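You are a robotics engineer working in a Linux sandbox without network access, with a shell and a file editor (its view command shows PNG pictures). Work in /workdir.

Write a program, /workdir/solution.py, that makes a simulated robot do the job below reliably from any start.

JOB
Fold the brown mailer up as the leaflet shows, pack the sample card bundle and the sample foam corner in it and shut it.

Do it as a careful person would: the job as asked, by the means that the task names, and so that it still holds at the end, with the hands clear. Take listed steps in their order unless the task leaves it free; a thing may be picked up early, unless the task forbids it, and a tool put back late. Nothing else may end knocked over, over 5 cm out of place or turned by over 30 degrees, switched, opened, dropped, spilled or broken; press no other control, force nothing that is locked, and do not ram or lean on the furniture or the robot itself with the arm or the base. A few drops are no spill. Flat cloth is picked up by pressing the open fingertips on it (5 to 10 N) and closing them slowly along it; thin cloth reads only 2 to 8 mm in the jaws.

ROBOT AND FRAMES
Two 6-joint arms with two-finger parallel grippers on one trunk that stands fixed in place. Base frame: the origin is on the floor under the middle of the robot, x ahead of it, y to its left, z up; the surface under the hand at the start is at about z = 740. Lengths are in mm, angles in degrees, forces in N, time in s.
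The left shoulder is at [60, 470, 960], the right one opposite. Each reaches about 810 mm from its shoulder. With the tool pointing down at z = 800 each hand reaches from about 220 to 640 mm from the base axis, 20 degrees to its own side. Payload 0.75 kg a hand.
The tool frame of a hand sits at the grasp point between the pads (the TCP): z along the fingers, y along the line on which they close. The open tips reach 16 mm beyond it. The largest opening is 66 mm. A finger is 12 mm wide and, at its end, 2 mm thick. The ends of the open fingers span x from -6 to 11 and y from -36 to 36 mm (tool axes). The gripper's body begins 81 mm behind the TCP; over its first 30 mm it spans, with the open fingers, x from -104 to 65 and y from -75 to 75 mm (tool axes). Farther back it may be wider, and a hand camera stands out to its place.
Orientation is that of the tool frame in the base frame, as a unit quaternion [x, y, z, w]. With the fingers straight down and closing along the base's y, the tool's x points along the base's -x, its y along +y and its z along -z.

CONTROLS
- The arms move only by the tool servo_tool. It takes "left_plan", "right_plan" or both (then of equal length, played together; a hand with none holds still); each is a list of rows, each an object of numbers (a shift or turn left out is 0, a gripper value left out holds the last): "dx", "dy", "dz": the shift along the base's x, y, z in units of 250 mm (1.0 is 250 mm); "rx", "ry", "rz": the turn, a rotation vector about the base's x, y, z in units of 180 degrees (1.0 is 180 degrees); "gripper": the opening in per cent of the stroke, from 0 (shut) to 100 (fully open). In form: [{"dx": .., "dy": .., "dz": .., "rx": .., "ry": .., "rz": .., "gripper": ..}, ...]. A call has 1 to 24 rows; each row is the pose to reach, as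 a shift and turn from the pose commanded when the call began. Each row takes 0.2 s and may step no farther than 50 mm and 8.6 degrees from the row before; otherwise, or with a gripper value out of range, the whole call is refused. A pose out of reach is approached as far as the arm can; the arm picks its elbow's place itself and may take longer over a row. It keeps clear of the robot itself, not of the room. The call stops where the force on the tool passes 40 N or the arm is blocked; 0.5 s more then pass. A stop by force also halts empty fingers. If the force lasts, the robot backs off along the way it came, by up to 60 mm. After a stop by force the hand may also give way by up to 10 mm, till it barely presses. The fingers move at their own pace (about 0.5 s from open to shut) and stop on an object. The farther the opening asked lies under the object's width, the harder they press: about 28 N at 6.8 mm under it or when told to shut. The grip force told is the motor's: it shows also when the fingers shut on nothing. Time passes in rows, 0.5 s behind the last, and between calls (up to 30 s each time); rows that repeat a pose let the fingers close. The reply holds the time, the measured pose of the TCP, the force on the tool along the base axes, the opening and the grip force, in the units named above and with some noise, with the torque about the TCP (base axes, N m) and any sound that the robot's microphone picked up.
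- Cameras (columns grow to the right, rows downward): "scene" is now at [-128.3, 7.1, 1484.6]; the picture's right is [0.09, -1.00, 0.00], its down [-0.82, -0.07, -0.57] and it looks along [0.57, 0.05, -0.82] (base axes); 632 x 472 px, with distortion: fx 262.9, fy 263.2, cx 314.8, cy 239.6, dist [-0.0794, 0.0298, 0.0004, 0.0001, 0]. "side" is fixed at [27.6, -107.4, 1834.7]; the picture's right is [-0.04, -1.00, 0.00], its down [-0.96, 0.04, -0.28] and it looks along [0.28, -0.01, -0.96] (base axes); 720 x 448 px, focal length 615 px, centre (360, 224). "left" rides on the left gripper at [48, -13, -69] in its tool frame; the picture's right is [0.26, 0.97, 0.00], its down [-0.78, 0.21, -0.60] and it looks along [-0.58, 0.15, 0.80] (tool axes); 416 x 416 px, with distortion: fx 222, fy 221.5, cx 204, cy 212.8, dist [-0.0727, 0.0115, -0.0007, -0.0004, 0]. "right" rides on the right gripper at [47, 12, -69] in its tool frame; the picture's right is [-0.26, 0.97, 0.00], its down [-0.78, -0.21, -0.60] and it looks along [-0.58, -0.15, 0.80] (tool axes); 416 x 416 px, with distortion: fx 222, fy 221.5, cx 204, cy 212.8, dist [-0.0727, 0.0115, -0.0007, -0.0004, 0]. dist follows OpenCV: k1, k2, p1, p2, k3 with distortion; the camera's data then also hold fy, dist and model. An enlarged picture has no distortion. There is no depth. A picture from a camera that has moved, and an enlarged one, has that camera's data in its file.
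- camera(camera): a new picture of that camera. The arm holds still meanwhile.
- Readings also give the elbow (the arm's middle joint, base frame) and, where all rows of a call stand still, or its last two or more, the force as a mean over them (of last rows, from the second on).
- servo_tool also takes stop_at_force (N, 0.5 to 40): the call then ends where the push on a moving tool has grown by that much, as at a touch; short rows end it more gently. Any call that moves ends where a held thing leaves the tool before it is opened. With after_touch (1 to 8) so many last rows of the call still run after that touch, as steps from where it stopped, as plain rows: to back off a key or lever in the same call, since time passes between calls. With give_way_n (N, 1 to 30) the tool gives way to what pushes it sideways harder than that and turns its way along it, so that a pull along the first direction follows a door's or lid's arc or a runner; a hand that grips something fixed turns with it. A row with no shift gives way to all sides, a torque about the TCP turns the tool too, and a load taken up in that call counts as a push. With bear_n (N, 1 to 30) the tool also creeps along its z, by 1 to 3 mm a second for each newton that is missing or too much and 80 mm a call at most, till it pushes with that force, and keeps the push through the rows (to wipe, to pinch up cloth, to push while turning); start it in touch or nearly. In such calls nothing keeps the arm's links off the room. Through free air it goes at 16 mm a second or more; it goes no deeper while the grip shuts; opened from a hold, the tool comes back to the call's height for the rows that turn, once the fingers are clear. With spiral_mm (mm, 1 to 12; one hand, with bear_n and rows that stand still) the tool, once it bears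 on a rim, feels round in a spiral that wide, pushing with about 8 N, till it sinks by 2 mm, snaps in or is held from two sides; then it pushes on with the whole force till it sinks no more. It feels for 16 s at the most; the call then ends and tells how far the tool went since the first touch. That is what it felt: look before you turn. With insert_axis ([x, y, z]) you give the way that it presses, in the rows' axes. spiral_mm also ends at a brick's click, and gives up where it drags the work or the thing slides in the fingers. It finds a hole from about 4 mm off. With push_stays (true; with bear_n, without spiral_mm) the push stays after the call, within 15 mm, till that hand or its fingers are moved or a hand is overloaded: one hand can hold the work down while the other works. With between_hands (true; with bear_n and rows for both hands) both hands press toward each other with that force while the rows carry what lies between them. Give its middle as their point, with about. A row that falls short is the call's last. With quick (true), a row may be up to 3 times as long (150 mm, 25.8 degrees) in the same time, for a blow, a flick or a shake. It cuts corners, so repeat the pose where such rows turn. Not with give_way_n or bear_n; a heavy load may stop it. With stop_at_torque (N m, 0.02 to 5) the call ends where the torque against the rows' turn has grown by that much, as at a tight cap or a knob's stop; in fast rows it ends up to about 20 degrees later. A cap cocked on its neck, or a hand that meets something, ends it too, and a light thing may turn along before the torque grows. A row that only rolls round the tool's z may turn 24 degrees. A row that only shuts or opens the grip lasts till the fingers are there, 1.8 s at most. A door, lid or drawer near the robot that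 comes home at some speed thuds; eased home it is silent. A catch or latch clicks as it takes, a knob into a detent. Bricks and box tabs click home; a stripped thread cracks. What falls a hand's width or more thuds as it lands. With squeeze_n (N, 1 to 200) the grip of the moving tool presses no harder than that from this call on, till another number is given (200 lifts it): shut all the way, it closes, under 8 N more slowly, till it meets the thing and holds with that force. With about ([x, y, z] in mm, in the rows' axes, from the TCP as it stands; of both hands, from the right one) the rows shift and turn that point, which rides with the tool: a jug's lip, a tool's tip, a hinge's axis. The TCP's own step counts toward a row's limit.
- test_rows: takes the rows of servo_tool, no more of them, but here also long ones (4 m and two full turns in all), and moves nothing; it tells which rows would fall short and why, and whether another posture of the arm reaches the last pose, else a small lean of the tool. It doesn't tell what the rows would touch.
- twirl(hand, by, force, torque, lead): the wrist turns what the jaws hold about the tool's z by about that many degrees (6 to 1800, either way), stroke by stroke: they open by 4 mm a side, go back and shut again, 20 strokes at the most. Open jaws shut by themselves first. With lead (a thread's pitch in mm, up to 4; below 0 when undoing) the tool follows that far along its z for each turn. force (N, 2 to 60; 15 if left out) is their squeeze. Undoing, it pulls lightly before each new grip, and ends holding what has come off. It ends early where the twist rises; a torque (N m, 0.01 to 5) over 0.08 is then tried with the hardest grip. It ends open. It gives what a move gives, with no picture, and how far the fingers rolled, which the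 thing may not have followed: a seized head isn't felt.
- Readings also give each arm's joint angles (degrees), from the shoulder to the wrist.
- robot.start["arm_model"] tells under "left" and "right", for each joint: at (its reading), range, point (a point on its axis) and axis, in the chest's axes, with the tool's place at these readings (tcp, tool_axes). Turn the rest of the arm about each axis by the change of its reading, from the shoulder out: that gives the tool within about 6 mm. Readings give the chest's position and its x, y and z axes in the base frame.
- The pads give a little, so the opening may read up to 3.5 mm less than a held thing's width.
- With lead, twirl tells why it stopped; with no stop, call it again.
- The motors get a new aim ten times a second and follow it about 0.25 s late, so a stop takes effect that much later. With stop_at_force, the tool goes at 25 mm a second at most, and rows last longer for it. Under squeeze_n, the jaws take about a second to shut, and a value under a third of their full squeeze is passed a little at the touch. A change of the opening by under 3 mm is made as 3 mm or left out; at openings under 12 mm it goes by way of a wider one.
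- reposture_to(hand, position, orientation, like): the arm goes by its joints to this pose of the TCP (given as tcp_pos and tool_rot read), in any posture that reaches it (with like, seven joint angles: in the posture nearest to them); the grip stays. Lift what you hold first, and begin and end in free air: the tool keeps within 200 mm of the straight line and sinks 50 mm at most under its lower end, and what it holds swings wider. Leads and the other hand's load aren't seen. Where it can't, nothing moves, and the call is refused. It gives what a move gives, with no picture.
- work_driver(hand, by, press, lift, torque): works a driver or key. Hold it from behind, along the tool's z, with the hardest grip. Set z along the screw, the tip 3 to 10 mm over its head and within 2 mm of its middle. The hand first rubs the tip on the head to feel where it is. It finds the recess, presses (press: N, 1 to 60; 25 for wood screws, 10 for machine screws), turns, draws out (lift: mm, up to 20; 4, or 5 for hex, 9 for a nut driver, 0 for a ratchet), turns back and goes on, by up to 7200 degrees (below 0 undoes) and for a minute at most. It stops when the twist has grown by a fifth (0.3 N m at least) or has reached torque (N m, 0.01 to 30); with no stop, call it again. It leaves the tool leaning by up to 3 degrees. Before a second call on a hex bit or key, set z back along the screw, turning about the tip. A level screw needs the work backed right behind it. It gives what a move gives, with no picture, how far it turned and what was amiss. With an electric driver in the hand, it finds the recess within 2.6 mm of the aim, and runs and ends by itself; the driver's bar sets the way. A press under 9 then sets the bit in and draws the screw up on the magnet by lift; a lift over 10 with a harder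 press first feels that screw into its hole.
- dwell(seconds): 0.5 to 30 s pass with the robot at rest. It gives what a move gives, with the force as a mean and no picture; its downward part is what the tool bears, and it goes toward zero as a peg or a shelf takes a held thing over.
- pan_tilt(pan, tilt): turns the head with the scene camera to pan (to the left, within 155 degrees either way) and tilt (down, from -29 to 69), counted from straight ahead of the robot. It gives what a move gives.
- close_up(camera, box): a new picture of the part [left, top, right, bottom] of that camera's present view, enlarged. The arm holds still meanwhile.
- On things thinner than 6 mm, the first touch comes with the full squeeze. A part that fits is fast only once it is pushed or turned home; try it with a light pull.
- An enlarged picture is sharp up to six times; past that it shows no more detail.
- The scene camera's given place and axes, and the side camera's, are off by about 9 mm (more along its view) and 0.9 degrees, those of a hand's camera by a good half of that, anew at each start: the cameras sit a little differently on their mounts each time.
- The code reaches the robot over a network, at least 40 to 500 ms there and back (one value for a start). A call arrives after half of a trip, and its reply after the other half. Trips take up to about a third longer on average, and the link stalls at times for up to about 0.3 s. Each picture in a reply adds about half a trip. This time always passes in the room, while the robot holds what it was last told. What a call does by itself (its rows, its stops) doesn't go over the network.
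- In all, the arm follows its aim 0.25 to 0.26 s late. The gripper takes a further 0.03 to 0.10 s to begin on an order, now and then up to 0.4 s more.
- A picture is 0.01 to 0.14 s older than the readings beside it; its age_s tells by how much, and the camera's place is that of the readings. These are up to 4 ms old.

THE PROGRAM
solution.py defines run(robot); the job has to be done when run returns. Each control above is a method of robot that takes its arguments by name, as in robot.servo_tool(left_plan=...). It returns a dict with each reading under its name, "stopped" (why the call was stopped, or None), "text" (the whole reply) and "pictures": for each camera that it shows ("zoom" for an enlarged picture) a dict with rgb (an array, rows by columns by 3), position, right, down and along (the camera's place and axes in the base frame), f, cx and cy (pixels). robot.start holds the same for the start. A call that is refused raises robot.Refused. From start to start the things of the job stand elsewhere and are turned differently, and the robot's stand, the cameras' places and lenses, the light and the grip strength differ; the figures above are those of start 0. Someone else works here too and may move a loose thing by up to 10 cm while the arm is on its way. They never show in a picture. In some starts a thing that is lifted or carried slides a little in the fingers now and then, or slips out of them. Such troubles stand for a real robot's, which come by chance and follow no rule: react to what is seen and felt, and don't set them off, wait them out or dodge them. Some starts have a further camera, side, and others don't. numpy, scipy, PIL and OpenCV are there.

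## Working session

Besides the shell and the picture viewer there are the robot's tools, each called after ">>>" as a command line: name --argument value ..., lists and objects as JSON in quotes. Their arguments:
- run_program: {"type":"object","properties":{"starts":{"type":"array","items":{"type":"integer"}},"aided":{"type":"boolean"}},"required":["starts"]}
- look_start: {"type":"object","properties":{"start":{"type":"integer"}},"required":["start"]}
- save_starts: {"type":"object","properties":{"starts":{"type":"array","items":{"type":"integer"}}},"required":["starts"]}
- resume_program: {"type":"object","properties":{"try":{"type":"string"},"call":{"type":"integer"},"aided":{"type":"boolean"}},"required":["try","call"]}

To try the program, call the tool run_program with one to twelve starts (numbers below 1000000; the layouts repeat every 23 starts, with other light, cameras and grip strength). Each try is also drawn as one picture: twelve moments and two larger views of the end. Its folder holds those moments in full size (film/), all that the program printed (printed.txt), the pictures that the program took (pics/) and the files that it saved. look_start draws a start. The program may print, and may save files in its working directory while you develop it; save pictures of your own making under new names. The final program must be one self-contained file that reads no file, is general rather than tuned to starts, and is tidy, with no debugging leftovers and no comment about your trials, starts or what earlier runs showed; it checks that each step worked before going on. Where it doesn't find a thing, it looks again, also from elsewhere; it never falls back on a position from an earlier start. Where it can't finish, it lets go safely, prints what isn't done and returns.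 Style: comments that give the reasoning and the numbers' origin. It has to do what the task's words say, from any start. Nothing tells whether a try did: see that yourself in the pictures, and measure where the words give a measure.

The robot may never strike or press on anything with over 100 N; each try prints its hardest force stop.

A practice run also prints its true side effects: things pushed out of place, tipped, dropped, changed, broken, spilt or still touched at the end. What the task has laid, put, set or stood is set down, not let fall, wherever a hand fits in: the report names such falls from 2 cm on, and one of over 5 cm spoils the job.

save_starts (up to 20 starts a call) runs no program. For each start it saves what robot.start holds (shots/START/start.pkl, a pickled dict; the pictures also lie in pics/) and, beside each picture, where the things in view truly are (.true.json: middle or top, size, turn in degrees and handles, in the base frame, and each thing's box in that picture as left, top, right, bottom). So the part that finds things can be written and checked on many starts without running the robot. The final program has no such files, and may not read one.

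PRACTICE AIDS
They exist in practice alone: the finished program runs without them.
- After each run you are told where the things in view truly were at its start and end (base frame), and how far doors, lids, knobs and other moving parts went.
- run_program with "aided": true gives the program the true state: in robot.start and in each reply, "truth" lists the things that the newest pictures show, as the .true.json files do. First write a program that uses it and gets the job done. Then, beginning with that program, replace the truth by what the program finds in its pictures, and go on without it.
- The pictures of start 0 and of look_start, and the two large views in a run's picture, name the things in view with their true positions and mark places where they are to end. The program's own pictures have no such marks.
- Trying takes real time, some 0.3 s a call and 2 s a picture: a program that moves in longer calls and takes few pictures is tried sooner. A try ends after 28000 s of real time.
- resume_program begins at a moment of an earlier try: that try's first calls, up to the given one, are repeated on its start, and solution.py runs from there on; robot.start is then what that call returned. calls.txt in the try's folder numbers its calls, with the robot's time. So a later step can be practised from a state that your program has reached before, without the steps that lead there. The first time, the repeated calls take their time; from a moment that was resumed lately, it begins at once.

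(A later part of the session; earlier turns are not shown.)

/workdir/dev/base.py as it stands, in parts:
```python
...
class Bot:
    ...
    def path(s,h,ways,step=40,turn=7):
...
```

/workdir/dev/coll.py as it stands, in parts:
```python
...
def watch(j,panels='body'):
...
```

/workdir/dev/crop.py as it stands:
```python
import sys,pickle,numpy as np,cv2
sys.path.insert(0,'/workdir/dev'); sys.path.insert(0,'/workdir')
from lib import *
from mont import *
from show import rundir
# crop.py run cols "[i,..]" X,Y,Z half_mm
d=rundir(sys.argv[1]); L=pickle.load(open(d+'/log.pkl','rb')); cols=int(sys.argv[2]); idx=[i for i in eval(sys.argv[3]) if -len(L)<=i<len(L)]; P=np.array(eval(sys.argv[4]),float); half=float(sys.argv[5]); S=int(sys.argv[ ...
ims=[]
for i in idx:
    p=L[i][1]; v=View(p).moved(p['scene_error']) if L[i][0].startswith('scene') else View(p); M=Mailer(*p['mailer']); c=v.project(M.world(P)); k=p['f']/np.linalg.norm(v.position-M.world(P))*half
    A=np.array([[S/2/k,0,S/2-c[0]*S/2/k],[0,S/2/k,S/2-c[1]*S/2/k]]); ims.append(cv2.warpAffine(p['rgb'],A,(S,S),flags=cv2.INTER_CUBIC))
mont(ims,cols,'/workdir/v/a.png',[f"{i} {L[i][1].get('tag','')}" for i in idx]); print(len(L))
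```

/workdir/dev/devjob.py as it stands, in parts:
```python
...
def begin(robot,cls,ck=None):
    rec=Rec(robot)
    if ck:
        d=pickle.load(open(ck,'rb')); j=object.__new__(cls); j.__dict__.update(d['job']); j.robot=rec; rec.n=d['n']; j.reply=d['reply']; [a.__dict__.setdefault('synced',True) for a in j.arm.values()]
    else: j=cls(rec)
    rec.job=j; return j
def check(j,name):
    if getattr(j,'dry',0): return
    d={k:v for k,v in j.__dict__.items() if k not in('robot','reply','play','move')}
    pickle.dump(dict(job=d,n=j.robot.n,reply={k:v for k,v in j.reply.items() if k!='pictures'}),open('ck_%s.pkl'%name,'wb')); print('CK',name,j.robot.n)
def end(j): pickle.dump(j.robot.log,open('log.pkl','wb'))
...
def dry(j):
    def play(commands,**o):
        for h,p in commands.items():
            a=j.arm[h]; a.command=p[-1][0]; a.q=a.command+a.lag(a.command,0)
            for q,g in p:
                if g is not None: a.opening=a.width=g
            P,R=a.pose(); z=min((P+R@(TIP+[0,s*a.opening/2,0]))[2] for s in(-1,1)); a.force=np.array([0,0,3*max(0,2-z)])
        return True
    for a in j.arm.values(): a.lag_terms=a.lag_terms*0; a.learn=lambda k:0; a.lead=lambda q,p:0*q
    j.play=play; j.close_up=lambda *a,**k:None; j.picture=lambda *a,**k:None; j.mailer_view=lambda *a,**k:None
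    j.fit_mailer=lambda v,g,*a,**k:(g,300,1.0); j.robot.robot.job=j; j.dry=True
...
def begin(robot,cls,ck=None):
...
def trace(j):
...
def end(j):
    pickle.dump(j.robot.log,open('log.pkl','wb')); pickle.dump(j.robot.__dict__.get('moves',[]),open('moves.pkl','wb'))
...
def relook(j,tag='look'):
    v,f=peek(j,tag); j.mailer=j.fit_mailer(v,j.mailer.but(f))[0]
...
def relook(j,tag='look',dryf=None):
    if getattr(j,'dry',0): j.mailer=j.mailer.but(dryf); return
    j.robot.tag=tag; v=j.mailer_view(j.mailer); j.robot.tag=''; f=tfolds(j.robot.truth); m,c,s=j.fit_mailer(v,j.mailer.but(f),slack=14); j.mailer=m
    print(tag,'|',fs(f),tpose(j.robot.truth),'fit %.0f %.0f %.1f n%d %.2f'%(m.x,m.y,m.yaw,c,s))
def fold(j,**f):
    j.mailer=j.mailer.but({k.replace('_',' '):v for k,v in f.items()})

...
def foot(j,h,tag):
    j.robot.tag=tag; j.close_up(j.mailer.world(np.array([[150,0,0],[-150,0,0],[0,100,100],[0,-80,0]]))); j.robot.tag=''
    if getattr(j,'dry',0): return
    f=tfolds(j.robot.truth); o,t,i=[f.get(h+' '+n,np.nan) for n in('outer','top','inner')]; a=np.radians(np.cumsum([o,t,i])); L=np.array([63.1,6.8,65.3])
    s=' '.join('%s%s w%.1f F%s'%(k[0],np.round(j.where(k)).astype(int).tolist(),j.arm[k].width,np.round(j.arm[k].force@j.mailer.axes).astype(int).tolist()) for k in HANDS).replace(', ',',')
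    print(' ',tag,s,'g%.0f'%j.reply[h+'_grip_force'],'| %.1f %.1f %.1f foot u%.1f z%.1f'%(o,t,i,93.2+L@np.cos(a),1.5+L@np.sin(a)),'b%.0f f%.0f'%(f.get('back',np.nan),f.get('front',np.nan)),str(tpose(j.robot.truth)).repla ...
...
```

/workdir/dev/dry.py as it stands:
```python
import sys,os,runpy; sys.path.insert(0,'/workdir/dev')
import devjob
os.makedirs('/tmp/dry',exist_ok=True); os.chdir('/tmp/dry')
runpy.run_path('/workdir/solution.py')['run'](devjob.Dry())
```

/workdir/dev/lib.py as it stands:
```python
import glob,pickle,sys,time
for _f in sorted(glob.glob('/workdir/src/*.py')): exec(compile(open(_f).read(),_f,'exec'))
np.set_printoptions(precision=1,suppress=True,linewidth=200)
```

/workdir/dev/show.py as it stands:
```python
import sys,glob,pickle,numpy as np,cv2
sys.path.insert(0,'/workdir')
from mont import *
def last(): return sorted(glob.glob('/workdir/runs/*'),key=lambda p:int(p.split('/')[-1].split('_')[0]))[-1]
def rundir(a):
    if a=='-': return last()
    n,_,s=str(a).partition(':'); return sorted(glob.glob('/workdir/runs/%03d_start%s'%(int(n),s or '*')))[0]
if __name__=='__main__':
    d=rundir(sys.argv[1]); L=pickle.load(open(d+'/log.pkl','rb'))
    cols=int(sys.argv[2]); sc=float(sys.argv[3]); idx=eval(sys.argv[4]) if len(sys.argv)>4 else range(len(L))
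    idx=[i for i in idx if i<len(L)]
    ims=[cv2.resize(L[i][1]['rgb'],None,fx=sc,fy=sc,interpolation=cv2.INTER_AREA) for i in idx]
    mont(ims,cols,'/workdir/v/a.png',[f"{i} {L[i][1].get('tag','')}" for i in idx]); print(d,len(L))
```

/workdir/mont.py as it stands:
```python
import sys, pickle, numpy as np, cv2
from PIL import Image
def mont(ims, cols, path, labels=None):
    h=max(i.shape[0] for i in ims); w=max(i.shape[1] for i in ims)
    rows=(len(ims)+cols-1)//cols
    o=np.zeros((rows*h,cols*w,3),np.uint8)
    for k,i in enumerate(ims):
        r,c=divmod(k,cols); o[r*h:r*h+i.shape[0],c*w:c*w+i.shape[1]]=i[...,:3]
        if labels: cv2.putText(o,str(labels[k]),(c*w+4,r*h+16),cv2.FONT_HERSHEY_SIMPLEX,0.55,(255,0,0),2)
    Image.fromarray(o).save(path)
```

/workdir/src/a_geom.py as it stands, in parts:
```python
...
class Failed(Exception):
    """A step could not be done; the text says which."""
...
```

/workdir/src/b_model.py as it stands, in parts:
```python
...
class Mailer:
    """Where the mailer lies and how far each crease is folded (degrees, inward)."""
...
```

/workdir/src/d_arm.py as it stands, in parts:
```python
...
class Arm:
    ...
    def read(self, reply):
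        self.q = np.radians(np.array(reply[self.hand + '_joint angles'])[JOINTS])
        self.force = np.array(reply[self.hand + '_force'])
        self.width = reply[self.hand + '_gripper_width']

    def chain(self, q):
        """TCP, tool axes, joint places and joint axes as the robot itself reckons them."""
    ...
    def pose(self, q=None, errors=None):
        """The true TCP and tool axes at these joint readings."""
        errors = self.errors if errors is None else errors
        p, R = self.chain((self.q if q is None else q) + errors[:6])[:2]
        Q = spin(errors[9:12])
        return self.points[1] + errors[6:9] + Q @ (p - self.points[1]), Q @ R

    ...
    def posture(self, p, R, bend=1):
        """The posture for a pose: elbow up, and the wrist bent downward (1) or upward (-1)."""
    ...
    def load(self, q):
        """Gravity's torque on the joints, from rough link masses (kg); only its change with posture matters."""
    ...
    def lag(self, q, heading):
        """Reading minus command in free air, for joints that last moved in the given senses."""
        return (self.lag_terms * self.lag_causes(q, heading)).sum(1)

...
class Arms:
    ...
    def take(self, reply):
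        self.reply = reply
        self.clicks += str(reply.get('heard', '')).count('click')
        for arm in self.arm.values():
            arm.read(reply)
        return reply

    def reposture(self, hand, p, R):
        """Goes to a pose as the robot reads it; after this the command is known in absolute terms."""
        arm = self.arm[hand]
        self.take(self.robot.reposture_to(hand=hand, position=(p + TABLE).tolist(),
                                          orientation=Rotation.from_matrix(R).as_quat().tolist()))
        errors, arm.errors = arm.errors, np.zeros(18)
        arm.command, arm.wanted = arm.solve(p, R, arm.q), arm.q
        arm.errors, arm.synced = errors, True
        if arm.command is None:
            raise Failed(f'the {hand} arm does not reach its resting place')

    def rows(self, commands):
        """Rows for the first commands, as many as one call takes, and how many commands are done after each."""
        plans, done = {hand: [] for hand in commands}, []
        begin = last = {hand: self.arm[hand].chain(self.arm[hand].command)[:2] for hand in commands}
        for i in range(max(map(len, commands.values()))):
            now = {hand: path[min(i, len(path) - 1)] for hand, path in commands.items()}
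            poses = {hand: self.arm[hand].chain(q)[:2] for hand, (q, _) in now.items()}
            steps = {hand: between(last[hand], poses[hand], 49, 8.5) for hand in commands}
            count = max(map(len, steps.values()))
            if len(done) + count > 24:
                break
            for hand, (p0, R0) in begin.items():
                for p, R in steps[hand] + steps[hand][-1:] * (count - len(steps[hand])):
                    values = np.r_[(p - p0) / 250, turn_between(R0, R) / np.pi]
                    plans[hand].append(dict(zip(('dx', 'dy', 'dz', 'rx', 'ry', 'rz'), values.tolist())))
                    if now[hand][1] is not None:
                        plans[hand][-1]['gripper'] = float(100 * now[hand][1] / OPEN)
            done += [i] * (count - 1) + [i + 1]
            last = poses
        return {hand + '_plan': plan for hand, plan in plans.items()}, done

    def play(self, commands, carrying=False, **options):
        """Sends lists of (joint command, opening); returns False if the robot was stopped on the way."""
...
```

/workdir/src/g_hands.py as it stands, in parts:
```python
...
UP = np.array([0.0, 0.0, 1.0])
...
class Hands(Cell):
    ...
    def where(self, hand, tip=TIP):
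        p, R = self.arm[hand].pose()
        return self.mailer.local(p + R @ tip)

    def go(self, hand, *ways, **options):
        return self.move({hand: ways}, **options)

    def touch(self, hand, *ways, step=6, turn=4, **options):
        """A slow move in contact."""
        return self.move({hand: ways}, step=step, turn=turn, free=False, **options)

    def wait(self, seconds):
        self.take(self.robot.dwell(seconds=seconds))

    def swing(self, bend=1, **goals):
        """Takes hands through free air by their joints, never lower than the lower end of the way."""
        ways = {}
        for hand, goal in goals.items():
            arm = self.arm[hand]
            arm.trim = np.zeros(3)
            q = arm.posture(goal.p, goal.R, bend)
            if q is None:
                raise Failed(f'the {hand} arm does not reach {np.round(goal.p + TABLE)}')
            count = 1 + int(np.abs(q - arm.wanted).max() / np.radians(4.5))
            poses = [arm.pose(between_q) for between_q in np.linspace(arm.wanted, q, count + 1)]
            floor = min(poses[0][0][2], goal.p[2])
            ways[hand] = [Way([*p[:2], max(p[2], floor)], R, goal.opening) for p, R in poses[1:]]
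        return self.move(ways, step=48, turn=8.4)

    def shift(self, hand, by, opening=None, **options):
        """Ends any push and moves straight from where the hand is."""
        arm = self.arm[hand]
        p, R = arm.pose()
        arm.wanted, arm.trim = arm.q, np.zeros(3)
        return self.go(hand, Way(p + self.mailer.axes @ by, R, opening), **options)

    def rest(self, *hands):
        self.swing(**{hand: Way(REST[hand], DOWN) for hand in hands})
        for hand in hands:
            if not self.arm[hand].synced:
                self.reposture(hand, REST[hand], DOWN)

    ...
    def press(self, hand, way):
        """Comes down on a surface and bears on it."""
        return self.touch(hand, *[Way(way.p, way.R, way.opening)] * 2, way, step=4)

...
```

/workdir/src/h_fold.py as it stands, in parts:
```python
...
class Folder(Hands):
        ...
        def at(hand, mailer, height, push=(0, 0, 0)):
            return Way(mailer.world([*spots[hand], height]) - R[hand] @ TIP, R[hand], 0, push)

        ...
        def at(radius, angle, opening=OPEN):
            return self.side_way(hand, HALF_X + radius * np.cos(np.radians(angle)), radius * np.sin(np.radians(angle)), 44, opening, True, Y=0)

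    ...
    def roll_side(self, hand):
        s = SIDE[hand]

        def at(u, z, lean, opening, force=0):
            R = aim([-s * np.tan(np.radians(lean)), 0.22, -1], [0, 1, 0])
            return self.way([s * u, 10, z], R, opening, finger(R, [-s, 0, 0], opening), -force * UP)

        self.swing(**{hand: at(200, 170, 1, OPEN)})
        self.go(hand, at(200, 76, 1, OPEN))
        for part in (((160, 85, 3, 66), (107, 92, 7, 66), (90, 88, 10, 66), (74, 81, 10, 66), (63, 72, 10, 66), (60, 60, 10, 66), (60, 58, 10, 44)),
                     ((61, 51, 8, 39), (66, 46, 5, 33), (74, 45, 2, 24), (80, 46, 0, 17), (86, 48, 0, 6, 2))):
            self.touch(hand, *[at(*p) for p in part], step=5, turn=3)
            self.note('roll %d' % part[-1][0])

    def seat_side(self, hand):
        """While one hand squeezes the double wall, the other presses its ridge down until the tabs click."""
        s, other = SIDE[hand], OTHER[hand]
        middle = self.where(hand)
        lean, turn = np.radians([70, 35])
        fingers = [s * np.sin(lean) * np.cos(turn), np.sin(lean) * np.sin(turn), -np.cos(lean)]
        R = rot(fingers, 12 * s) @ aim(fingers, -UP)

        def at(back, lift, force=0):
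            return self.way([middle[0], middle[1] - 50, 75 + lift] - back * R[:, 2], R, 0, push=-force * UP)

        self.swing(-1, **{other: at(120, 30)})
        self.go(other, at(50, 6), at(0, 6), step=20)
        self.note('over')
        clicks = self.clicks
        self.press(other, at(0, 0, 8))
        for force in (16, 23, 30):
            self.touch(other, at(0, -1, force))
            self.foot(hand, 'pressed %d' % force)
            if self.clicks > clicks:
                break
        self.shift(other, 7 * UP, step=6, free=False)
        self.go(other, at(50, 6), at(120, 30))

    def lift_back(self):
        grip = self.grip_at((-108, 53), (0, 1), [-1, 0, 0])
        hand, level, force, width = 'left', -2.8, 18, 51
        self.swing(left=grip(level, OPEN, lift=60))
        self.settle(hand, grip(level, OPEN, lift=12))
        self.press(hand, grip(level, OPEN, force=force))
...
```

```bash
cd /workdir; ls runs/064_start12 runs/067_start12 | head -40; head -c 1800 runs/064_start12/printed.txt; sed -n 1,30p runs/064_start12/solution.py 2>/dev/null
```

```text
runs/064_start12:
calls.txt
ck_nudged.pkl
ck_rolled.pkl
film
film.png
log.pkl
moves.pkl
pics
printed.txt
solution.py

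runs/067_start12:
calls.txt
ck_held.pkl
film
film.png
log.pkl
moves.pkl
pics
printed.txt
solution.py
  nudge g26 l[-92,20,17] w2 F[0,0,16] r[56,-59,48] w0 F[1,-3,0] | back=92 front=89 lbe=86 lfe=90 li=24 lw=-2 rbe=87 rfe=91 ro=34 [397,30,-82,0]
  nudged g26 l[-92,20,17] w2 F[0,0,15] r[67,-89,131] w0 F[0,1,0] | back=92 front=89 lbe=85 lfe=89 li=24 lw=-2 lid=-4 rfe=91 ri=28 [397,30,-81,0]
CK nudged 297
  roll 107 l[-93,20,17] w2 F[0,1,15] r[140,-3,87] w66 F[2,-2,2] | lbe=85 lfe=89 li=24 lw=-2 rbe=89 rfe=91 ri=39 ro=75 rt=6 [397,30,-81,0]
  roll 74 l[-93,20,17] w2 F[0,-1,16] r[113,2,77] w66 F[5,-1,3] | lbe=85 lfe=89 li=24 lw=-2 rbe=90 rfe=91 ri=58 ro=88 rt=12 rw=-3 [397,30,-81,0]
  roll 60 l[-92,20,17] w2 F[0,0,15] r[83,-2,55] w44 F[2,-1,2] | front=89 lbe=85 lfe=89 lw=-2 rbe=89 rfe=91 ri=106 ro=86 rt=11 [397,30,-81,0]
  roll 66 l[-92,20,17] w2 F[-1,0,17] r[83,1,48] w31 F[4,-2,4] | front=89 lbe=85 lfe=89 lw=-2 rbe=90 rfe=91 ri=126 ro=89 rt=8 [397,30,-81,0]
  roll 80 l[-93,21,17] w2 F[-1,0,16] r[88,1,45] w16 F[4,-1,2] | front=89 lbe=86 lfe=89 lw=-2 rbe=90 rfe=90 ri=135 ro=90 rt=22 [397,31,-82,0]
  roll 86 l[-93,21,17] w2 F[-1,-1,17] r[89,1,46] w14 F[0,2,8] | lbe=86 lfe=89 li=24 lw=-2 rbe=90 rfe=90 ri=133 ro=90 rt=31 [397,31,-82,0]
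CK rolled 311
  squeeze g14 l[-93,21,17] w2 F[0,0,17] r[89,0,46] w13 F[-5,4,-2] | lbe=86 lfe=90 li=24 lw=-2 rbe=90 rfe=90 ri=131 ro=90 rt=35 [397,31,-82,0]
  down g13 l[-93,21,17] w2 F[1,0,16] r[90,-1,41] w13 F[-5,4,19] | front=89 lbe=86 lfe=90 lw=-2 rbe=90 rfe=90 ri=128 ro=90 rt=43 [397,31,-82,0]
  down g11 l[-93,21,17] w2 F[1,1,16] r[92,-6,23] w10 F[-5,4,22] | front=89 lbe=86 lfe=90 li=24 lw=-2 rbe=90 rfe=90 ri=122 ro=90 rt=56 [397,31,-82,0]
STOP 318 stopped in row 4 (right hand): the force on the tool passed its limit at 46 N (the readings are from after the stop); the commanded pose is now the measured one
  down g13 l[-92,21,17] w2 F[-2,-2,21import sys; sys.path.insert(0,'/workdir/dev')
from devjob import *
from coll import *
def run(robot):
    j=begin(robot,Folder,'/workdir/runs/057_start12/ck_clamped.pkl'); fold(j,front=78,left_back_ear=90,right_back_ear=88)
    if getattr(j,'dry',0): watch(j)
    try:
        trace(j); h='right'; s=1
        def N(t): j.note(t+' g%.0f'%j.reply['right_grip_force'])
        R=aim([-0.2,0.3,-1],[0,-1,0])
        j.swing(right=j.way([55,-90,120],R,0)); j.go(h,j.way([55,-88,48],R)); j.touch(h,j.way([55,-60,48],R,push=(0,3,0))); N('nudge')
        j.touch(h,j.way([55,-88,48],R)); j.go(h,j.way([70,-90,130],R)); N('nudged'); check(j,'nudged')
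        j.roll_side('right'); check(j,'rolled')
        def W(z,g,F=0): 
            return j.way([90,-4,z],aim([0,0.47,-1],[0,-1,0]),g,push=(0,0,-F))
        j.touch(h,W(44,0),W(44,0),squeeze_n=14); N('squeeze')
        j.touch(h,W(42,0,18)); N('down')
        j.touch(h,W(34,0,26),step=3); N('down')
        j.touch(h,W(24,0,28),step=3); N('down')
        j.shift(h,[0,0,0],30,squeeze_n=200); N('open')
    except Failed as e: print('FAILED',e)
    finally: end(j)
```

```bash
cd /workdir; python3 - <<'E'
s=open('src/h_fold.py').read()
s=s.replace("(80, 46, 0, 17), (86, 48, 0, 6, 2))):","(80, 46, 0, 17), (86, 47, 0, 6, 2), (89, 47, 0, 0, 5), (89, 47, 0, 0, 5), (89, 47, 0, 0, 5))):")
old=s[s.index("        self.press(other, at(0, 0, 8))"):s.index("        self.shift(other, 7 * UP")]
new='''        self.press(other, at(0, 0, 8))
        self.touch(other, at(0, -1, 26))
        self.foot(hand, 'pressed')
        p, grip = self.arm[hand].pose(self.arm[hand].wanted)
        self.touch(hand, *[Way(p, grip, 0, -10 * UP)] * 3, squeeze_n=9)
        self.foot(hand, 'eased')
        self.touch(hand, *[Way(p, grip, 20)] * 3, squeeze_n=200)
        self.foot(hand, 'opened')
        for force in (26, 31):
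            if self.clicks > clicks:
                break
            self.touch(other, at(0, -3, force))
            self.foot(hand, 'pressed %d' % force)
'''
s=s.replace(old,new)
open('src/h_fold.py','w').write(s)
E
cat > solution.py <<'E'
import sys; sys.path.insert(0,'/workdir/dev')
from devjob import *
from coll import *
def run(robot):
    j=begin(robot,Folder,'/workdir/runs/064_start12/ck_nudged.pkl'); j.mailer=Mailer(402,29,-81,j.mailer.folds); fold(j,front=89,back=90)
    try:
        trace(j)
        if getattr(j,'dry',0): watch(j)
        j.roll_side('right'); fold(j,right_outer=90,right_top=60,right_inner=120); j.foot('right','squeezed')
        j.shift('left',[0,0,0],30); j.shift('left',[0,-25,110]); j.foot('right','free'); check(j,'rsq')
        j.seat_side('right')
        j.shift('right',[0,-20,90]); j.rest(*HANDS)
        fold(j,right_outer=90,right_top=90,right_inner=90,right_back_ear=90,back=90,front=90)
        relook(j); check(j,'rlatched')
    except Failed as e: print('FAILED',e)
    finally: end(j)
E
python3 dev/dry.py 2>&1 | tail -30
```

```text
   ! roll_side:107 touch:26 r cam:right wing=-1;
   ! roll_side:107 touch:26 r cam:right wing=-1; r cam:lid=0;
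   ! shift:51 go:22 l cam:lid=-0; l cam:left wing=-1;
   ! seat_side:121 swing:44 l q5=1;
   ! seat_side:122 go:22 arms=12(f+/f-);
   ! seat_side:126 touch:26 arms=13(f+/f-);
   ! seat_side:129 touch:26 arms=13(f+/f-); r cam:lid=1; r cam:right wing=-1;
   ! seat_side:136 touch:26 arms=14(f+/f-);
   ! shift:51 go:22 arms=12(f+/f-);
   ! rest:54 swing:44 l q5=1;
```

>>> resume_program --try "064_start12" --call 297 --aided true

```text
start 12: the program ran to its end; ended at 652 s after 29 calls; force stops 1, the hardest at 40 N; side effects: sample box front is still touched; sample box right side is still touched; sample box right inner is still touched; picture: runs/074_start12/film.png
truly, at the start (base frame, mm): brown mailer middle [387.0, 130.0, 741.0], turned -88.0 degrees; sample card bundle middle [391.0, 453.0, 748.0], turned 55.0 degrees; brown mailer inside top [391.0, 130.0, 743.0], turned -88.0 degrees; sample foam corner middle [531.0, -172.0, 748.0], turned 33.0 degrees; brown mailer right wall top middle [391.0, -30.0, 741.0], turned to 0.0 degrees (shut 90.0, open 0.0); brown mailer right inner wall middle [392.0, -64.0, 741.0], turned to 0.0 degrees (shut 90.0, open 0.0); brown mailer right outer wall middle [391.0, 5.0, 741.0], turned to -0.0 degrees (shut 90.0, open 0.0); brown mailer right front ear middle [304.0, 13.0, 741.0], turned to -0.0 degrees (shut 90.0, open 0.0); brown mailer right back ear middle [477.0, 18.0, 741.0], turned to 0.0 degrees (shut 90.0, open 0.0); brown mailer front wall middle [300.0, 128.0, 741.0], turned to 0.0 degrees (shut 90.0, open 0.0); brown mailer back wall middle [475.0, 132.0, 741.0], turned to -0.0 degrees (shut 90.0, open 0.0); brown mailer left wall top middle [383.0, 290.0, 741.0], turned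 to 0.0 degrees (shut 90.0, open 0.0); brown mailer left outer wall middle [384.0, 255.0, 741.0], turned to -0.0 degrees (shut 90.0, open 0.0); brown mailer left inner wall middle [382.0, 324.0, 741.0], turned to 0.0 degrees (shut 90.0, open 0.0); brown mailer left front ear middle [298.0, 243.0, 741.0], turned to -0.0 degrees (shut 90.0, open 0.0); brown mailer right lid wing middle [565.0, 30.0, 741.0], turned to 0.0 degrees (shut 90.0, open 0.0)
truly, at the end (base frame, mm): brown mailer middle [411.0, 12.0, 749.0], turned -80.0 degrees; sample card bundle middle [391.0, 453.0, 748.0], turned 55.0 degrees; brown mailer inside top [414.0, 13.0, 750.0], turned -80.0 degrees; sample foam corner middle [531.0, -172.0, 748.0], turned 33.0 degrees; brown mailer right inner wall middle [423.0, -64.0, 792.0], turned to 117.4 degrees (shut 90.0, open 0.0); brown mailer right outer wall middle [426.0, -78.0, 787.0], turned to 89.9 degrees (shut 90.0, open 0.0); brown mailer right wall top middle [425.0, -73.0, 821.0], turned to 47.3 degrees (shut 90.0, open 0.0); brown mailer right front ear middle [393.0, -80.0, 787.0], turned to 89.7 degrees (shut 90.0, open 0.0); brown mailer right back ear middle [461.0, -68.0, 790.0], turned to 89.5 degrees (shut 90.0, open 0.0); brown mailer front wall middle [353.0, 4.0, 780.0], turned to 87.2 degrees (shut 90.0, open 0.0); brown mailer back wall middle [471.0, 25.0, 780.0], turned to 80.5 degrees (shut 90.0, open 0.0); brown mailer right lid wing middle [503.0, -70.0, 873.0], turned to -1.4 degrees (shut 90.0, open 0.0); brown mailer lid middle [485.0, 33.0, 865.0], turned to -1.3 degrees (shut 90.0, open 0.0); brown mailer left front ear middle [362.0, 96.0, 773.0], turned to 92.7 degrees (shut 90.0, open 0.0); brown mailer left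 back ear middle [431.0, 113.0, 776.0], turned to 81.5 degrees (shut 90.0, open 0.0); brown mailer left outer wall middle [389.0, 135.0, 742.0], turned to 4.2 degrees (shut 90.0, open 0.0)
truly, parts that move: brown mailer right wall top turns from 90 (shut) to 0 (open) degrees: 0 at the start, 0 to 61.4 on the way, 47.3 at the end; brown mailer right inner wall turns from 90 (shut) to 0 (open) degrees: 0 at the start, 0 to 137.4 on the way, 117.4 at the end; brown mailer right outer wall turns from 90 (shut) to 0 (open) degrees: -0 at the start, -0 to 90.5 on the way, 89.9 at the end; brown mailer right front ear turns from 90 (shut) to 0 (open) degrees: -0 at the start, -0 to 91.3 on the way, 89.7 at the end; brown mailer right back ear turns from 90 (shut) to 0 (open) degrees: 0 at the start, 0 to 90.3 on the way, 89.5 at the end; brown mailer front wall turns from 90 (shut) to 0 (open) degrees: 0 at the start, 0 to 89 on the way, 87.2 at the end; brown mailer back wall turns from 90 (shut) to 0 (open) degrees: -0 at the start, -0 to 92 on the way, 80.5 at the end; brown mailer left wall top turns from 90 (shut) to 0 (open) degrees: 0 at the start, 0 to 0.2 on the way, 0.2 at the end
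  roll 60 l[-93,22,17] w2 F[0,0,16] r[83,15,56] w44 F[2,-2,2] | lbe=85 lfe=89 li=24 lw=-2 rbe=89 rfe=91 ri=106 ro=80 rt=11 [397,30,-81,0]
  roll 89 l[-93,22,17] w2 F[0,1,14] r[87,15,48] w14 F[-3,3,8] | lbe=85 lfe=89 li=24 lw=-2 rbe=90 rfe=90 ri=137 ro=90 rt=22 [397,30,-82,0]
  squeezed l[-93,22,17] w2.0 F[0,1,14] r[87,15,48] w14.0 F[-3,3,8] g26 | 90.5 24.0 135.7 foot u67.7 z9.3 bnan fnan [397,30,-82,0]
  free l[-90,-4,128] w30.0 F[0,1,0] r[89,13,48] w10.9 F[0,1,8] g32 | 90.5 38.6 130.3 foot u76.3 z5.7 b91 f89 [394,28,-81,0]
CK rsq 310
  over l[92,-66,66] w0 F[-4,-2,3] r[91,13,45] w8 F[2,1,8] | back=91 front=89 lbe=82 lfe=93 lid=-3 rbe=90 rfe=90 ri=122 ro=90 rt=58 [394,28,-81,0]
  pressed l[93,-67,63] w0.0 F[-9,-7,38] r[93,14,44] w8.1 F[-3,2,2] g33 | 90.4 60.5 119.2 foot u86.9 z2.6 b91 f89 [395,28,-81,1]
  eased l[87,-79,34] w0.0 F[3,-3,23] r[97,1,17] w9.0 F[-8,6,-5] g8 | 90.4 61.4 118.3 foot u86.9 z2.5 b90 f89 [390,22,-80,0]
  opened l[87,-81,32] w0.0 F[3,-4,23] r[98,0,16] w20.2 F[-5,4,-26] g1 | 90.0 50.7 117.8 foot u74.9 z4.9 b81 f88 [391,15,-80,0]
  pressed 26 l[86,-81,31] w0.0 F[1,-4,23] r[99,0,16] w20.2 F[-3,4,-24] g1 | 90.0 50.7 117.8 foot u74.9 z4.9 b81 f88 [391,15,-80,0]
  pressed 31 l[86,-81,31] w0.0 F[2,-5,31] r[99,0,16] w20.2 F[-5,3,-30] g1 | 90.0 50.7 117.8 foot u74.9 z4.9 b81 f88 [392,15,-80,0]
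STOP 325 stopped in row 6 (left hand): the force on the tool passed its limit at 40 N (the readings are from after the stop); the commanded pose is now the measured one
FAILED the left arm does not reach [335. -33. 791.]
```

```bash
cd /workdir; python3 dev/crop.py 74 3 "[3,4,5,6]" "(70,-30,70)" 150 480; tail -22 runs/074_start12/calls.txt | cut -c1-200; python3 - <<'E'
import pickle,numpy as np
np.set_printoptions(precision=1,suppress=True,linewidth=200)
for m in pickle.load(open('/workdir/runs/074_start12/moves.pkl','rb')):
    if m['h']=='left': print(m['n'],np.degrees(m['q']),np.degrees(m['qc']),m['F'])
E
```

```text
10
305 624.1 s servo_tool
306 624.5 s close_up
307 625.1 s close_up
308 626.9 s servo_tool
309 629.1 s servo_tool
310 629.5 s close_up
311 633.6 s servo_tool
312 636.0 s servo_tool
313 636.3 s close_up
314 638.4 s servo_tool
315 640.3 s servo_tool
316 640.6 s close_up
317 642.5 s servo_tool
318 642.8 s close_up
319 644.9 s servo_tool
320 645.3 s close_up
321 646.5 s servo_tool
322 646.8 s close_up
323 648.3 s servo_tool
324 648.6 s close_up
325 650.9 s servo_tool
326 652.1 s servo_tool
308 [  50.4   37.9   92.7  -18.1   44.4 -111.3] [  50.5   36.    91.9  -18.3   44.1 -111.1] [-0.6 -0.6 -1.2]
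309 [  53.1   24.4   91.6  -14.5   58.9 -114.4] [  53.4   22.6   91.1  -14.5   58.8 -114.4] [ 0.6 -0.4  0.1]
311 [ 64.2  20.4 111.9 -14.1   1.5 -30.7] [ 72.2  20.1 126.1  37.4 -40.5 -28.9] [-0.1 -0.4  1.2]
312 [ 62.   39.1  92.4   6.8   3.5 -55.4] [ 65.   43.1  98.6  31.2 -34.3 -29.3] [-3.1  3.7  3. ]
314 [ 62.   39.4  92.4  31.1   2.3 -80. ] [ 65.1  45.3 100.1  31.4 -34.  -27.8] [-4.6  2.3 19.1]
315 [ 62.   39.6  92.4  28.6   2.8 -78.3] [ 65.1  48.4 101.9  31.8 -32.3 -27.7] [-7.9  8.1 38.4]
321 [ 63.   42.4  92.4  25.4   3.7 -75.4] [ 65.1  48.7 101.2  31.  -32.7 -27.5] [-3.6 -1.5 23.1]
323 [ 63.   42.4  92.4  26.4   3.7 -76.5] [ 65.1  49.5 102.3  31.7 -31.9 -27.5] [-4.5 -2.8 31.4]
326 [ 61.8  46.2  81.9   1.1  27.8 -74.4] [ 61.9  45.2  81.4   1.1  27.9 -74.5] [ 0.2 -0.6 -0.1]
```

View /workdir/v/a.png

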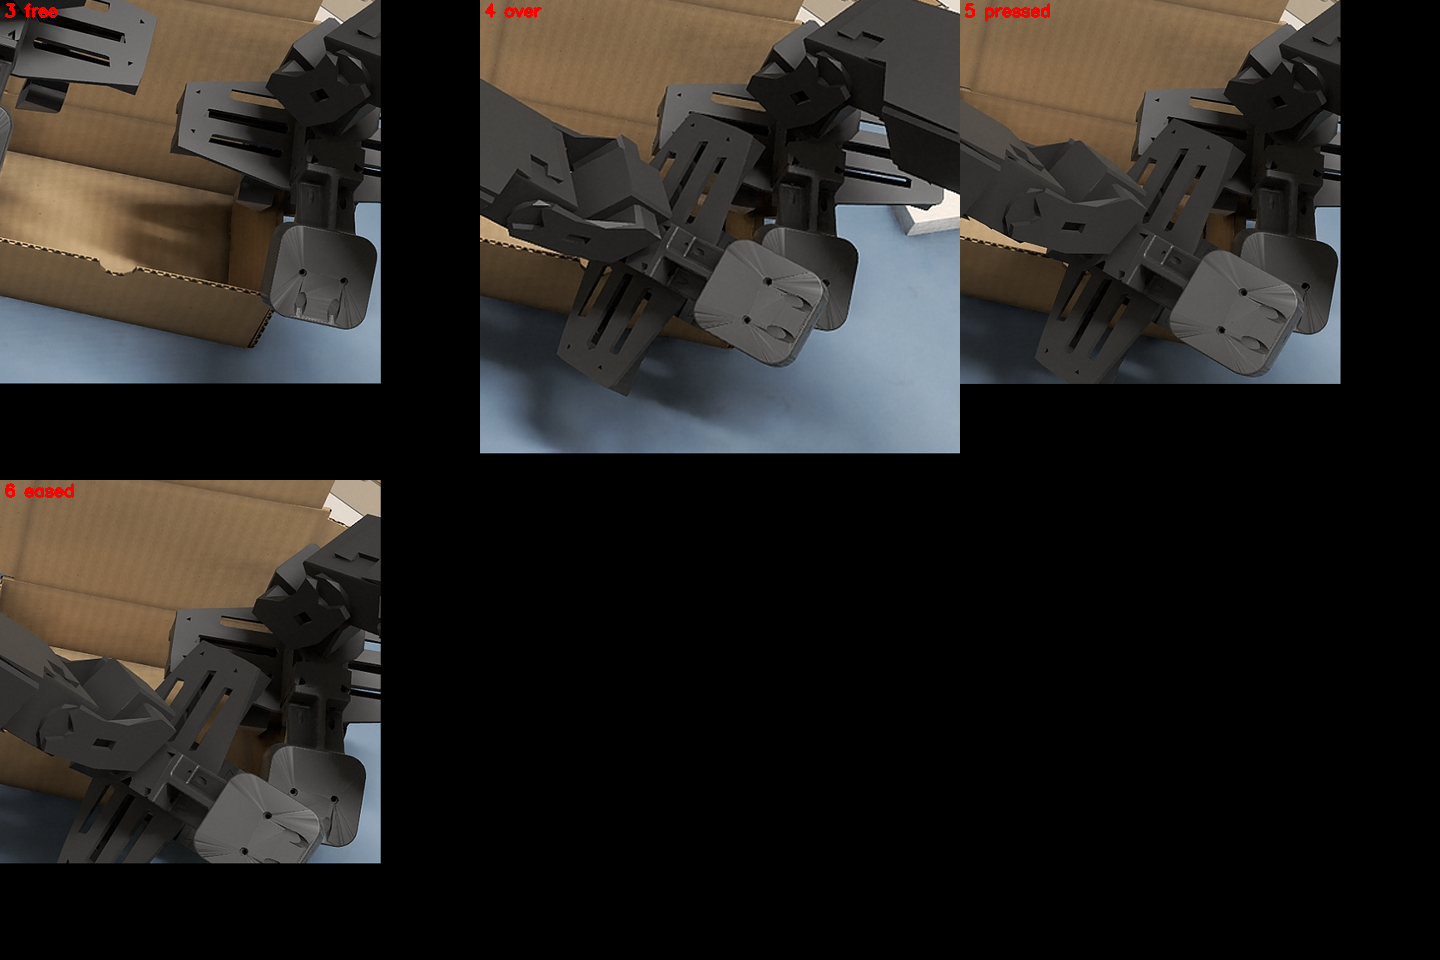

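```bash
cd /workdir; python3 - <<'E'
s=open('src/d_arm.py').read()
a=s.index("    def reposture("); b=s.index("    def rows(")
s=s[:a]+'''    def reposture(self, hand, p, R, bend=1):
        """Goes to a pose by the robot's own joint move; after this the command is known in absolute terms."""
        arm = self.arm[hand]
        q = arm.posture(p, R, bend)
        if q is None:
            raise Failed(f'the {hand} arm does not reach {np.round(p + TABLE)}')
        command = q - arm.lag(q, 0)
        p, R = arm.chain(command)[:2]
        self.take(self.robot.reposture_to(hand=hand, position=(p + TABLE).tolist(), orientation=Rotation.from_matrix(R).as_quat().tolist(),
                                          like=np.insert(np.degrees(command), 2, 0).tolist()))
        arm.command, arm.wanted, arm.push, arm.trim, arm.synced = command, q, np.zeros(3), np.zeros(3), True

'''+s[b:]
open('src/d_arm.py','w').write(s)
s=open('src/g_hands.py').read()
s=s.replace("def swing(self, bend=1, **goals):","def swing(self, **goals):").replace("q = arm.posture(goal.p, goal.R, bend)","q = arm.posture(goal.p, goal.R)")
open('src/g_hands.py','w').write(s)
s=open('src/h_fold.py').read()
s=s.replace("self.swing(-1, **{other: at(120, 30)})","self.reposture(other, at(120, 30).p, at(120, 30).R, -1)")
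s=s.replace("        self.go(other, at(50, 6), at(120, 30))\n","        self.go(other, at(50, 6), at(120, 30))\n        self.reposture(other, REST[other], DOWN)\n").replace("-10 * UP)] * 3, squeeze_n=9","-7 * UP)] * 3, squeeze_n=9")
open('src/h_fold.py','w').write(s)
s=open('dev/devjob.py').read()
s=s.replace("    j.play=play; j.close_up=","""    def reposture(h,p,R,bend=1):
        a=j.arm[h]; q=a.posture(p,R,bend)
        if q is None: raise Failed('reposture %s'%p)
        j.play({h:[(x,None) for x in np.linspace(a.q,q,20)]}); a.wanted=q; a.push=np.zeros(3); a.trim=np.zeros(3); a.synced=True
    j.reposture=reposture
    j.play=play; j.close_up=""")
open('dev/devjob.py','w').write(s)
E
cat > solution.py <<'E'
import sys; sys.path.insert(0,'/workdir/dev')
from devjob import *
from coll import *
def run(robot):
    j=begin(robot,Folder,'/workdir/runs/074_start12/ck_rsq.pkl')
    try:
        trace(j)
        if getattr(j,'dry',0): watch(j)
        j.seat_side('right')
        j.shift('right',[0,-20,90]); j.rest(*HANDS)
        fold(j,right_outer=90,right_top=90,right_inner=90,right_back_ear=90,back=90,front=90)
        relook(j); check(j,'rlatched')
    except Failed as e: print('FAILED',e)
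    finally: end(j)
E
python3 dev/dry.py 2>&1 | tail -30
```

```text
   ! run:9 seat_side:121 l q5=2;
   ! seat_side:122 go:22 arms=11(f+/f-);
   ! press:72 touch:26 arms=12(f+/f-);
   ! seat_side:126 touch:26 arms=13(f+/f-);
   ! seat_side:129 touch:26 arms=10(f+/f-); r cam:lid=1; r cam:right wing=-1;
   ! seat_side:136 touch:26 arms=10(f+/f-);
   ! shift:51 go:22 arms=9(f+/f-);
   ! run:9 seat_side:140 l q5=0;
```

>>> resume_program --try "074_start12" --call 310 --aided true

```text
start 12: the program ran to its end; ended at 666 s after 21 calls; force stops 0; side effects: none; picture: runs/075_start12/film.png
truly, at the start (base frame, mm): brown mailer middle [387.0, 130.0, 741.0], turned -88.0 degrees; sample card bundle middle [391.0, 453.0, 748.0], turned 55.0 degrees; brown mailer inside top [391.0, 130.0, 743.0], turned -88.0 degrees; sample foam corner middle [531.0, -172.0, 748.0], turned 33.0 degrees; brown mailer right wall top middle [391.0, -30.0, 741.0], turned to 0.0 degrees (shut 90.0, open 0.0); brown mailer right inner wall middle [392.0, -64.0, 741.0], turned to 0.0 degrees (shut 90.0, open 0.0); brown mailer right outer wall middle [391.0, 5.0, 741.0], turned to -0.0 degrees (shut 90.0, open 0.0); brown mailer right front ear middle [304.0, 13.0, 741.0], turned to -0.0 degrees (shut 90.0, open 0.0); brown mailer right back ear middle [477.0, 18.0, 741.0], turned to 0.0 degrees (shut 90.0, open 0.0); brown mailer front wall middle [300.0, 128.0, 741.0], turned to 0.0 degrees (shut 90.0, open 0.0); brown mailer back wall middle [475.0, 132.0, 741.0], turned to -0.0 degrees (shut 90.0, open 0.0); brown mailer left wall top middle [383.0, 290.0, 741.0], turned to 0.0 degrees (shut 90.0, open 0.0); brown mailer left outer wall middle [384.0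, 255.0, 741.0], turned to -0.0 degrees (shut 90.0, open 0.0); brown mailer left inner wall middle [382.0, 324.0, 741.0], turned to 0.0 degrees (shut 90.0, open 0.0); brown mailer left front ear middle [298.0, 243.0, 741.0], turned to -0.0 degrees (shut 90.0, open 0.0); brown mailer right lid wing middle [565.0, 30.0, 741.0], turned to 0.0 degrees (shut 90.0, open 0.0)
truly, at the end (base frame, mm): brown mailer middle [366.0, -14.0, 785.0], turned -89.0 degrees; sample card bundle middle [391.0, 453.0, 748.0], turned 55.0 degrees; brown mailer inside top [370.0, -14.0, 783.0], turned -89.0 degrees; sample foam corner middle [531.0, -172.0, 748.0], turned 33.0 degrees; brown mailer left inner wall middle [375.0, 178.0, 795.0], turned to 24.0 degrees (shut 90.0, open 0.0); brown mailer right wall top middle [409.0, -146.0, 819.0], turned to 30.1 degrees (shut 90.0, open 0.0); brown mailer left wall top middle [365.0, 146.0, 786.0], turned to 0.2 degrees (shut 90.0, open 0.0); brown mailer right outer wall middle [387.0, -126.0, 801.0], turned to 52.1 degrees (shut 90.0, open 0.0); brown mailer right front ear middle [370.0, -104.0, 832.0], turned to 89.4 degrees (shut 90.0, open 0.0); brown mailer right inner wall middle [420.0, -117.0, 828.0], turned to 76.4 degrees (shut 90.0, open 0.0); brown mailer left outer wall middle [365.0, 111.0, 786.0], turned to 0.7 degrees (shut 90.0, open 0.0); brown mailer left front ear middle [369.0, 75.0, 833.0], turned to 92.7 degrees (shut 90.0, open 0.0); brown mailer right back ear middle [428.0, -109.0, 770.0], turned to 77.3 degrees (shut 90.0, open 0.0); brown mailer left back ear middle [427.0, 81.0, 772.0], turned to 81.4 degrees (shut 90.0, open 0.0); brown mailer front wall middle [353.0, -14.0, 851.0], turned to 84.8 degrees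 (shut 90.0, open 0.0); brown mailer right lid wing middle [520.0, -118.0, 761.0], turned to -1.4 degrees (shut 90.0, open 0.0)
truly, parts that move: brown mailer right wall top turns from 90 (shut) to 0 (open) degrees: 0 at the start, 0 to 59.7 on the way, 30.1 at the end; brown mailer right inner wall turns from 90 (shut) to 0 (open) degrees: 0 at the start, 0 to 137.4 on the way, 76.4 at the end; brown mailer right outer wall turns from 90 (shut) to 0 (open) degrees: -0 at the start, -0 to 90.5 on the way, 52.1 at the end; brown mailer right front ear turns from 90 (shut) to 0 (open) degrees: -0 at the start, -0 to 91.2 on the way, 89.4 at the end; brown mailer right back ear turns from 90 (shut) to 0 (open) degrees: 0 at the start, 0 to 90.3 on the way, 77.3 at the end; brown mailer front wall turns from 90 (shut) to 0 (open) degrees: 0 at the start, 0 to 88.9 on the way, 84.8 at the end; brown mailer back wall turns from 90 (shut) to 0 (open) degrees: -0 at the start, -0 to 92 on the way, 77.7 at the end; brown mailer left wall top turns from 90 (shut) to 0 (open) degrees: 0 at the start, 0 to 0.2 on the way, 0.2 at the end
  over l[88,-36,77] w0 F[-2,-1,1] r[91,13,46] w8 F[0,2,6] | back=91 front=89 lbe=82 lfe=93 lid=-3 rbe=90 rfe=90 ri=122 ro=90 rt=58 [394,28,-81,0]
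  pressed l[87,-34,70] w0.0 F[8,4,28] r[91,13,45] w7.8 F[0,3,7] g33 | 90.4 58.2 121.2 foot u86.7 z2.8 b91 f89 [394,28,-81,0]
  eased l[86,-34,69] w0.0 F[6,2,31] r[91,13,45] w8.4 F[0,4,10] g10 | 90.4 59.7 119.8 foot u86.8 z2.7 b91 f89 [394,28,-81,0]
  opened l[86,-34,70] w0.0 F[1,0,33] r[87,10,47] w20.2 F[1,-1,-2] g2 | 89.4 42.0 110.8 foot u58.9 z11.9 b78 f88 [394,28,-81,0]
  pressed 26 l[86,-34,70] w0.0 F[-4,0,31] r[87,11,47] w20.2 F[1,0,-3] g2 | 89.4 41.6 110.5 foot u58.2 z12.3 b78 f88 [394,28,-81,0]
  pressed 31 l[86,-34,70] w0.0 F[0,0,39] r[87,11,48] w20.2 F[1,0,-2] g1 | 89.5 41.4 110.1 foot u57.6 z12.6 b78 f88 [394,28,-81,0]
look | front=85 lbe=81 lfe=93 li=24 rbe=77 rfe=89 ri=76 ro=52 rt=30 [366.0, -14.0, -89.0, 51] fit 374 9 -87.3 n25 0.08
CK rlatched 331
```

```bash
cd /workdir; python3 - <<'E'
s=open('src/h_fold.py').read()
s=s.replace("        middle = self.where(hand)\n        lean, turn","        for _ in range(6):\n            if self.arm[hand].width > 9:\n                self.wait(1)\n        middle = self.where(hand)\n        lean, turn")
s=s.replace("[middle[0], middle[1] - 50, 75 + lift]","[middle[0] + 7 * s, middle[1] - 48, 75 + lift]").replace("at(50, 6), at(0, 6), step=20","at(50, 10), at(0, 9), step=20")
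open('src/h_fold.py','w').write(s)
E
sed -i "s/j.shift('right',\[0,-20,90\])/j.shift('right',[0,0,0],66); j.shift('right',[0,-20,90])/" solution.py; python3 dev/dry.py 2>&1 | tail -30
```

```text
   ! run:9 seat_side:124 l q5=2;
   ! seat_side:125 go:22 arms=8(rail/rail);
   ! seat_side:132 touch:26 arms=7(rail/rail); r cam:lid=1; r cam:right wing=-1;
   ! seat_side:139 touch:26 arms=7(d405/d405);
   ! shift:51 go:22 arms=6(f+/f-);
   ! seat_side:142 go:22 arms=15(f-/d405);
   ! run:9 seat_side:143 l q5=1;
   ! shift:51 go:22 r cam:lid=1; r cam:right wing=-1;
```

>>> resume_program --try "074_start12" --call 310 --aided true

```text
start 12: the program ran to its end; ended at 666 s after 19 calls; force stops 0; side effects: none; picture: runs/076_start12/film.png
truly, at the start (base frame, mm): brown mailer middle [387.0, 130.0, 741.0], turned -88.0 degrees; sample card bundle middle [391.0, 453.0, 748.0], turned 55.0 degrees; brown mailer inside top [391.0, 130.0, 743.0], turned -88.0 degrees; sample foam corner middle [531.0, -172.0, 748.0], turned 33.0 degrees; brown mailer right wall top middle [391.0, -30.0, 741.0], turned to 0.0 degrees (shut 90.0, open 0.0); brown mailer right inner wall middle [392.0, -64.0, 741.0], turned to 0.0 degrees (shut 90.0, open 0.0); brown mailer right outer wall middle [391.0, 5.0, 741.0], turned to -0.0 degrees (shut 90.0, open 0.0); brown mailer right front ear middle [304.0, 13.0, 741.0], turned to -0.0 degrees (shut 90.0, open 0.0); brown mailer right back ear middle [477.0, 18.0, 741.0], turned to 0.0 degrees (shut 90.0, open 0.0); brown mailer front wall middle [300.0, 128.0, 741.0], turned to 0.0 degrees (shut 90.0, open 0.0); brown mailer back wall middle [475.0, 132.0, 741.0], turned to -0.0 degrees (shut 90.0,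 open 0.0); brown mailer left wall top middle [383.0, 290.0, 741.0], turned to 0.0 degrees (shut 90.0, open 0.0); brown mailer left outer wall middle [384.0, 255.0, 741.0], turned to -0.0 degrees (shut 90.0, open 0.0); brown mailer left inner wall middle [382.0, 324.0, 741.0], turned to 0.0 degrees (shut 90.0, open 0.0); brown mailer left front ear middle [298.0, 243.0, 741.0], turned to -0.0 degrees (shut 90.0, open 0.0); brown mailer right lid wing middle [565.0, 30.0, 741.0], turned to 0.0 degrees (shut 90.0, open 0.0)
truly, at the end (base frame, mm): brown mailer middle [395.0, 28.0, 741.0], turned -80.0 degrees; sample card bundle middle [391.0, 453.0, 748.0], turned 55.0 degrees; brown mailer inside top [399.0, 29.0, 743.0], turned -80.0 degrees; sample foam corner middle [531.0, -172.0, 748.0], turned 33.0 degrees; brown mailer left inner wall middle [363.0, 217.0, 755.0], turned to 24.0 degrees (shut 90.0, open 0.0); brown mailer left lid wing middle [435.0, 142.0, 860.0], turned to -1.4 degrees (shut 90.0, open 0.0); brown mailer left wall top middle [368.0, 186.0, 742.0], turned to 0.2 degrees (shut 90.0, open 0.0); brown mailer left outer wall middle [374.0, 152.0, 742.0], turned to 0.2 degrees (shut 90.0, open 0.0); brown mailer left front ear middle [348.0, 110.0, 772.0], turned to 93.2 degrees (shut 90.0, open 0.0); brown mailer left back ear middle [410.0, 126.0, 771.0], turned to 81.9 degrees (shut 90.0, open 0.0); brown mailer right wall top middle [410.0, -61.0, 805.0], turned to 78.6 degrees (shut 90.0, open 0.0); brown mailer right lid wing middle [470.0, -66.0, 860.0], turned to -1.4 degrees (shut 90.0, open 0.0); brown mailer right front ear middle [378.0, -66.0, 772.0], turned to 89.5 degrees (shut 90.0, open 0.0); brown mailer tuck flap middle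 [454.0, 38.0, 942.0], turned to -0.0 degrees (shut 90.0, open 0.0); brown mailer right outer wall middle [410.0, -64.0, 773.0], turned to 89.7 degrees (shut 90.0, open 0.0); brown mailer right inner wall middle [409.0, -57.0, 775.0], turned to 100.6 degrees (shut 90.0, open 0.0)
truly, parts that move: brown mailer right wall top turns from 90 (shut) to 0 (open) degrees: 0 at the start, 0 to 79.7 on the way, 78.6 at the end; brown mailer right inner wall turns from 90 (shut) to 0 (open) degrees: 0 at the start, 0 to 130.3 on the way, 100.6 at the end; brown mailer right outer wall turns from 90 (shut) to 0 (open) degrees: -0 at the start, -0 to 90.5 on the way, 89.7 at the end; brown mailer right front ear turns from 90 (shut) to 0 (open) degrees: -0 at the start, -0 to 90.2 on the way, 89.5 at the end; brown mailer right back ear turns from 90 (shut) to 0 (open) degrees: 0 at the start, 0 to 90.3 on the way, 89.5 at the end; brown mailer front wall turns from 90 (shut) to 0 (open) degrees: 0 at the start, 0 to 89 on the way, 89 at the end; brown mailer back wall turns from 90 (shut) to 0 (open) degrees: -0 at the start, -0 to 91.4 on the way, 90.4 at the end; brown mailer left wall top turns from 90 (shut) to 0 (open) degrees: 0 at the start, 0 to 0.2 on the way, 0.2 at the end
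  over l[96,-34,81] w0 F[-2,0,2] r[91,13,45] w8 F[0,1,8] | back=91 front=89 lbe=82 lfe=93 lid=-3 rbe=90 rfe=90 ri=122 ro=90 rt=58 [394,28,-81,0]
  pressed l[98,-33,76] w0.0 F[2,0,31] r[91,13,45] w7.8 F[0,4,7] g33 | 90.4 59.6 120.0 foot u86.9 z2.7 b91 f89 [394,28,-81,0]
HEARD 318 click, click
  eased l[97,-34,74] w0.0 F[4,2,30] r[92,13,43] w9.0 F[-2,4,9] g9 | 90.4 79.7 100.6 foot u86.9 z0.5 b91 f89 [394,28,-81,0]
  opened l[97,-34,74] w0.0 F[2,1,32] r[89,14,48] w19.9 F[0,0,0] g0 | 90.4 79.7 100.6 foot u86.9 z0.5 b90 f89 [394,28,-81,0]
look | lbe=82 lfe=93 li=24 rfe=90 ri=101 ro=90 rt=79 [395.0, 28.0, -80.0, 0] fit 401 26 -80.0 n169 0.48
CK rlatched 329
```

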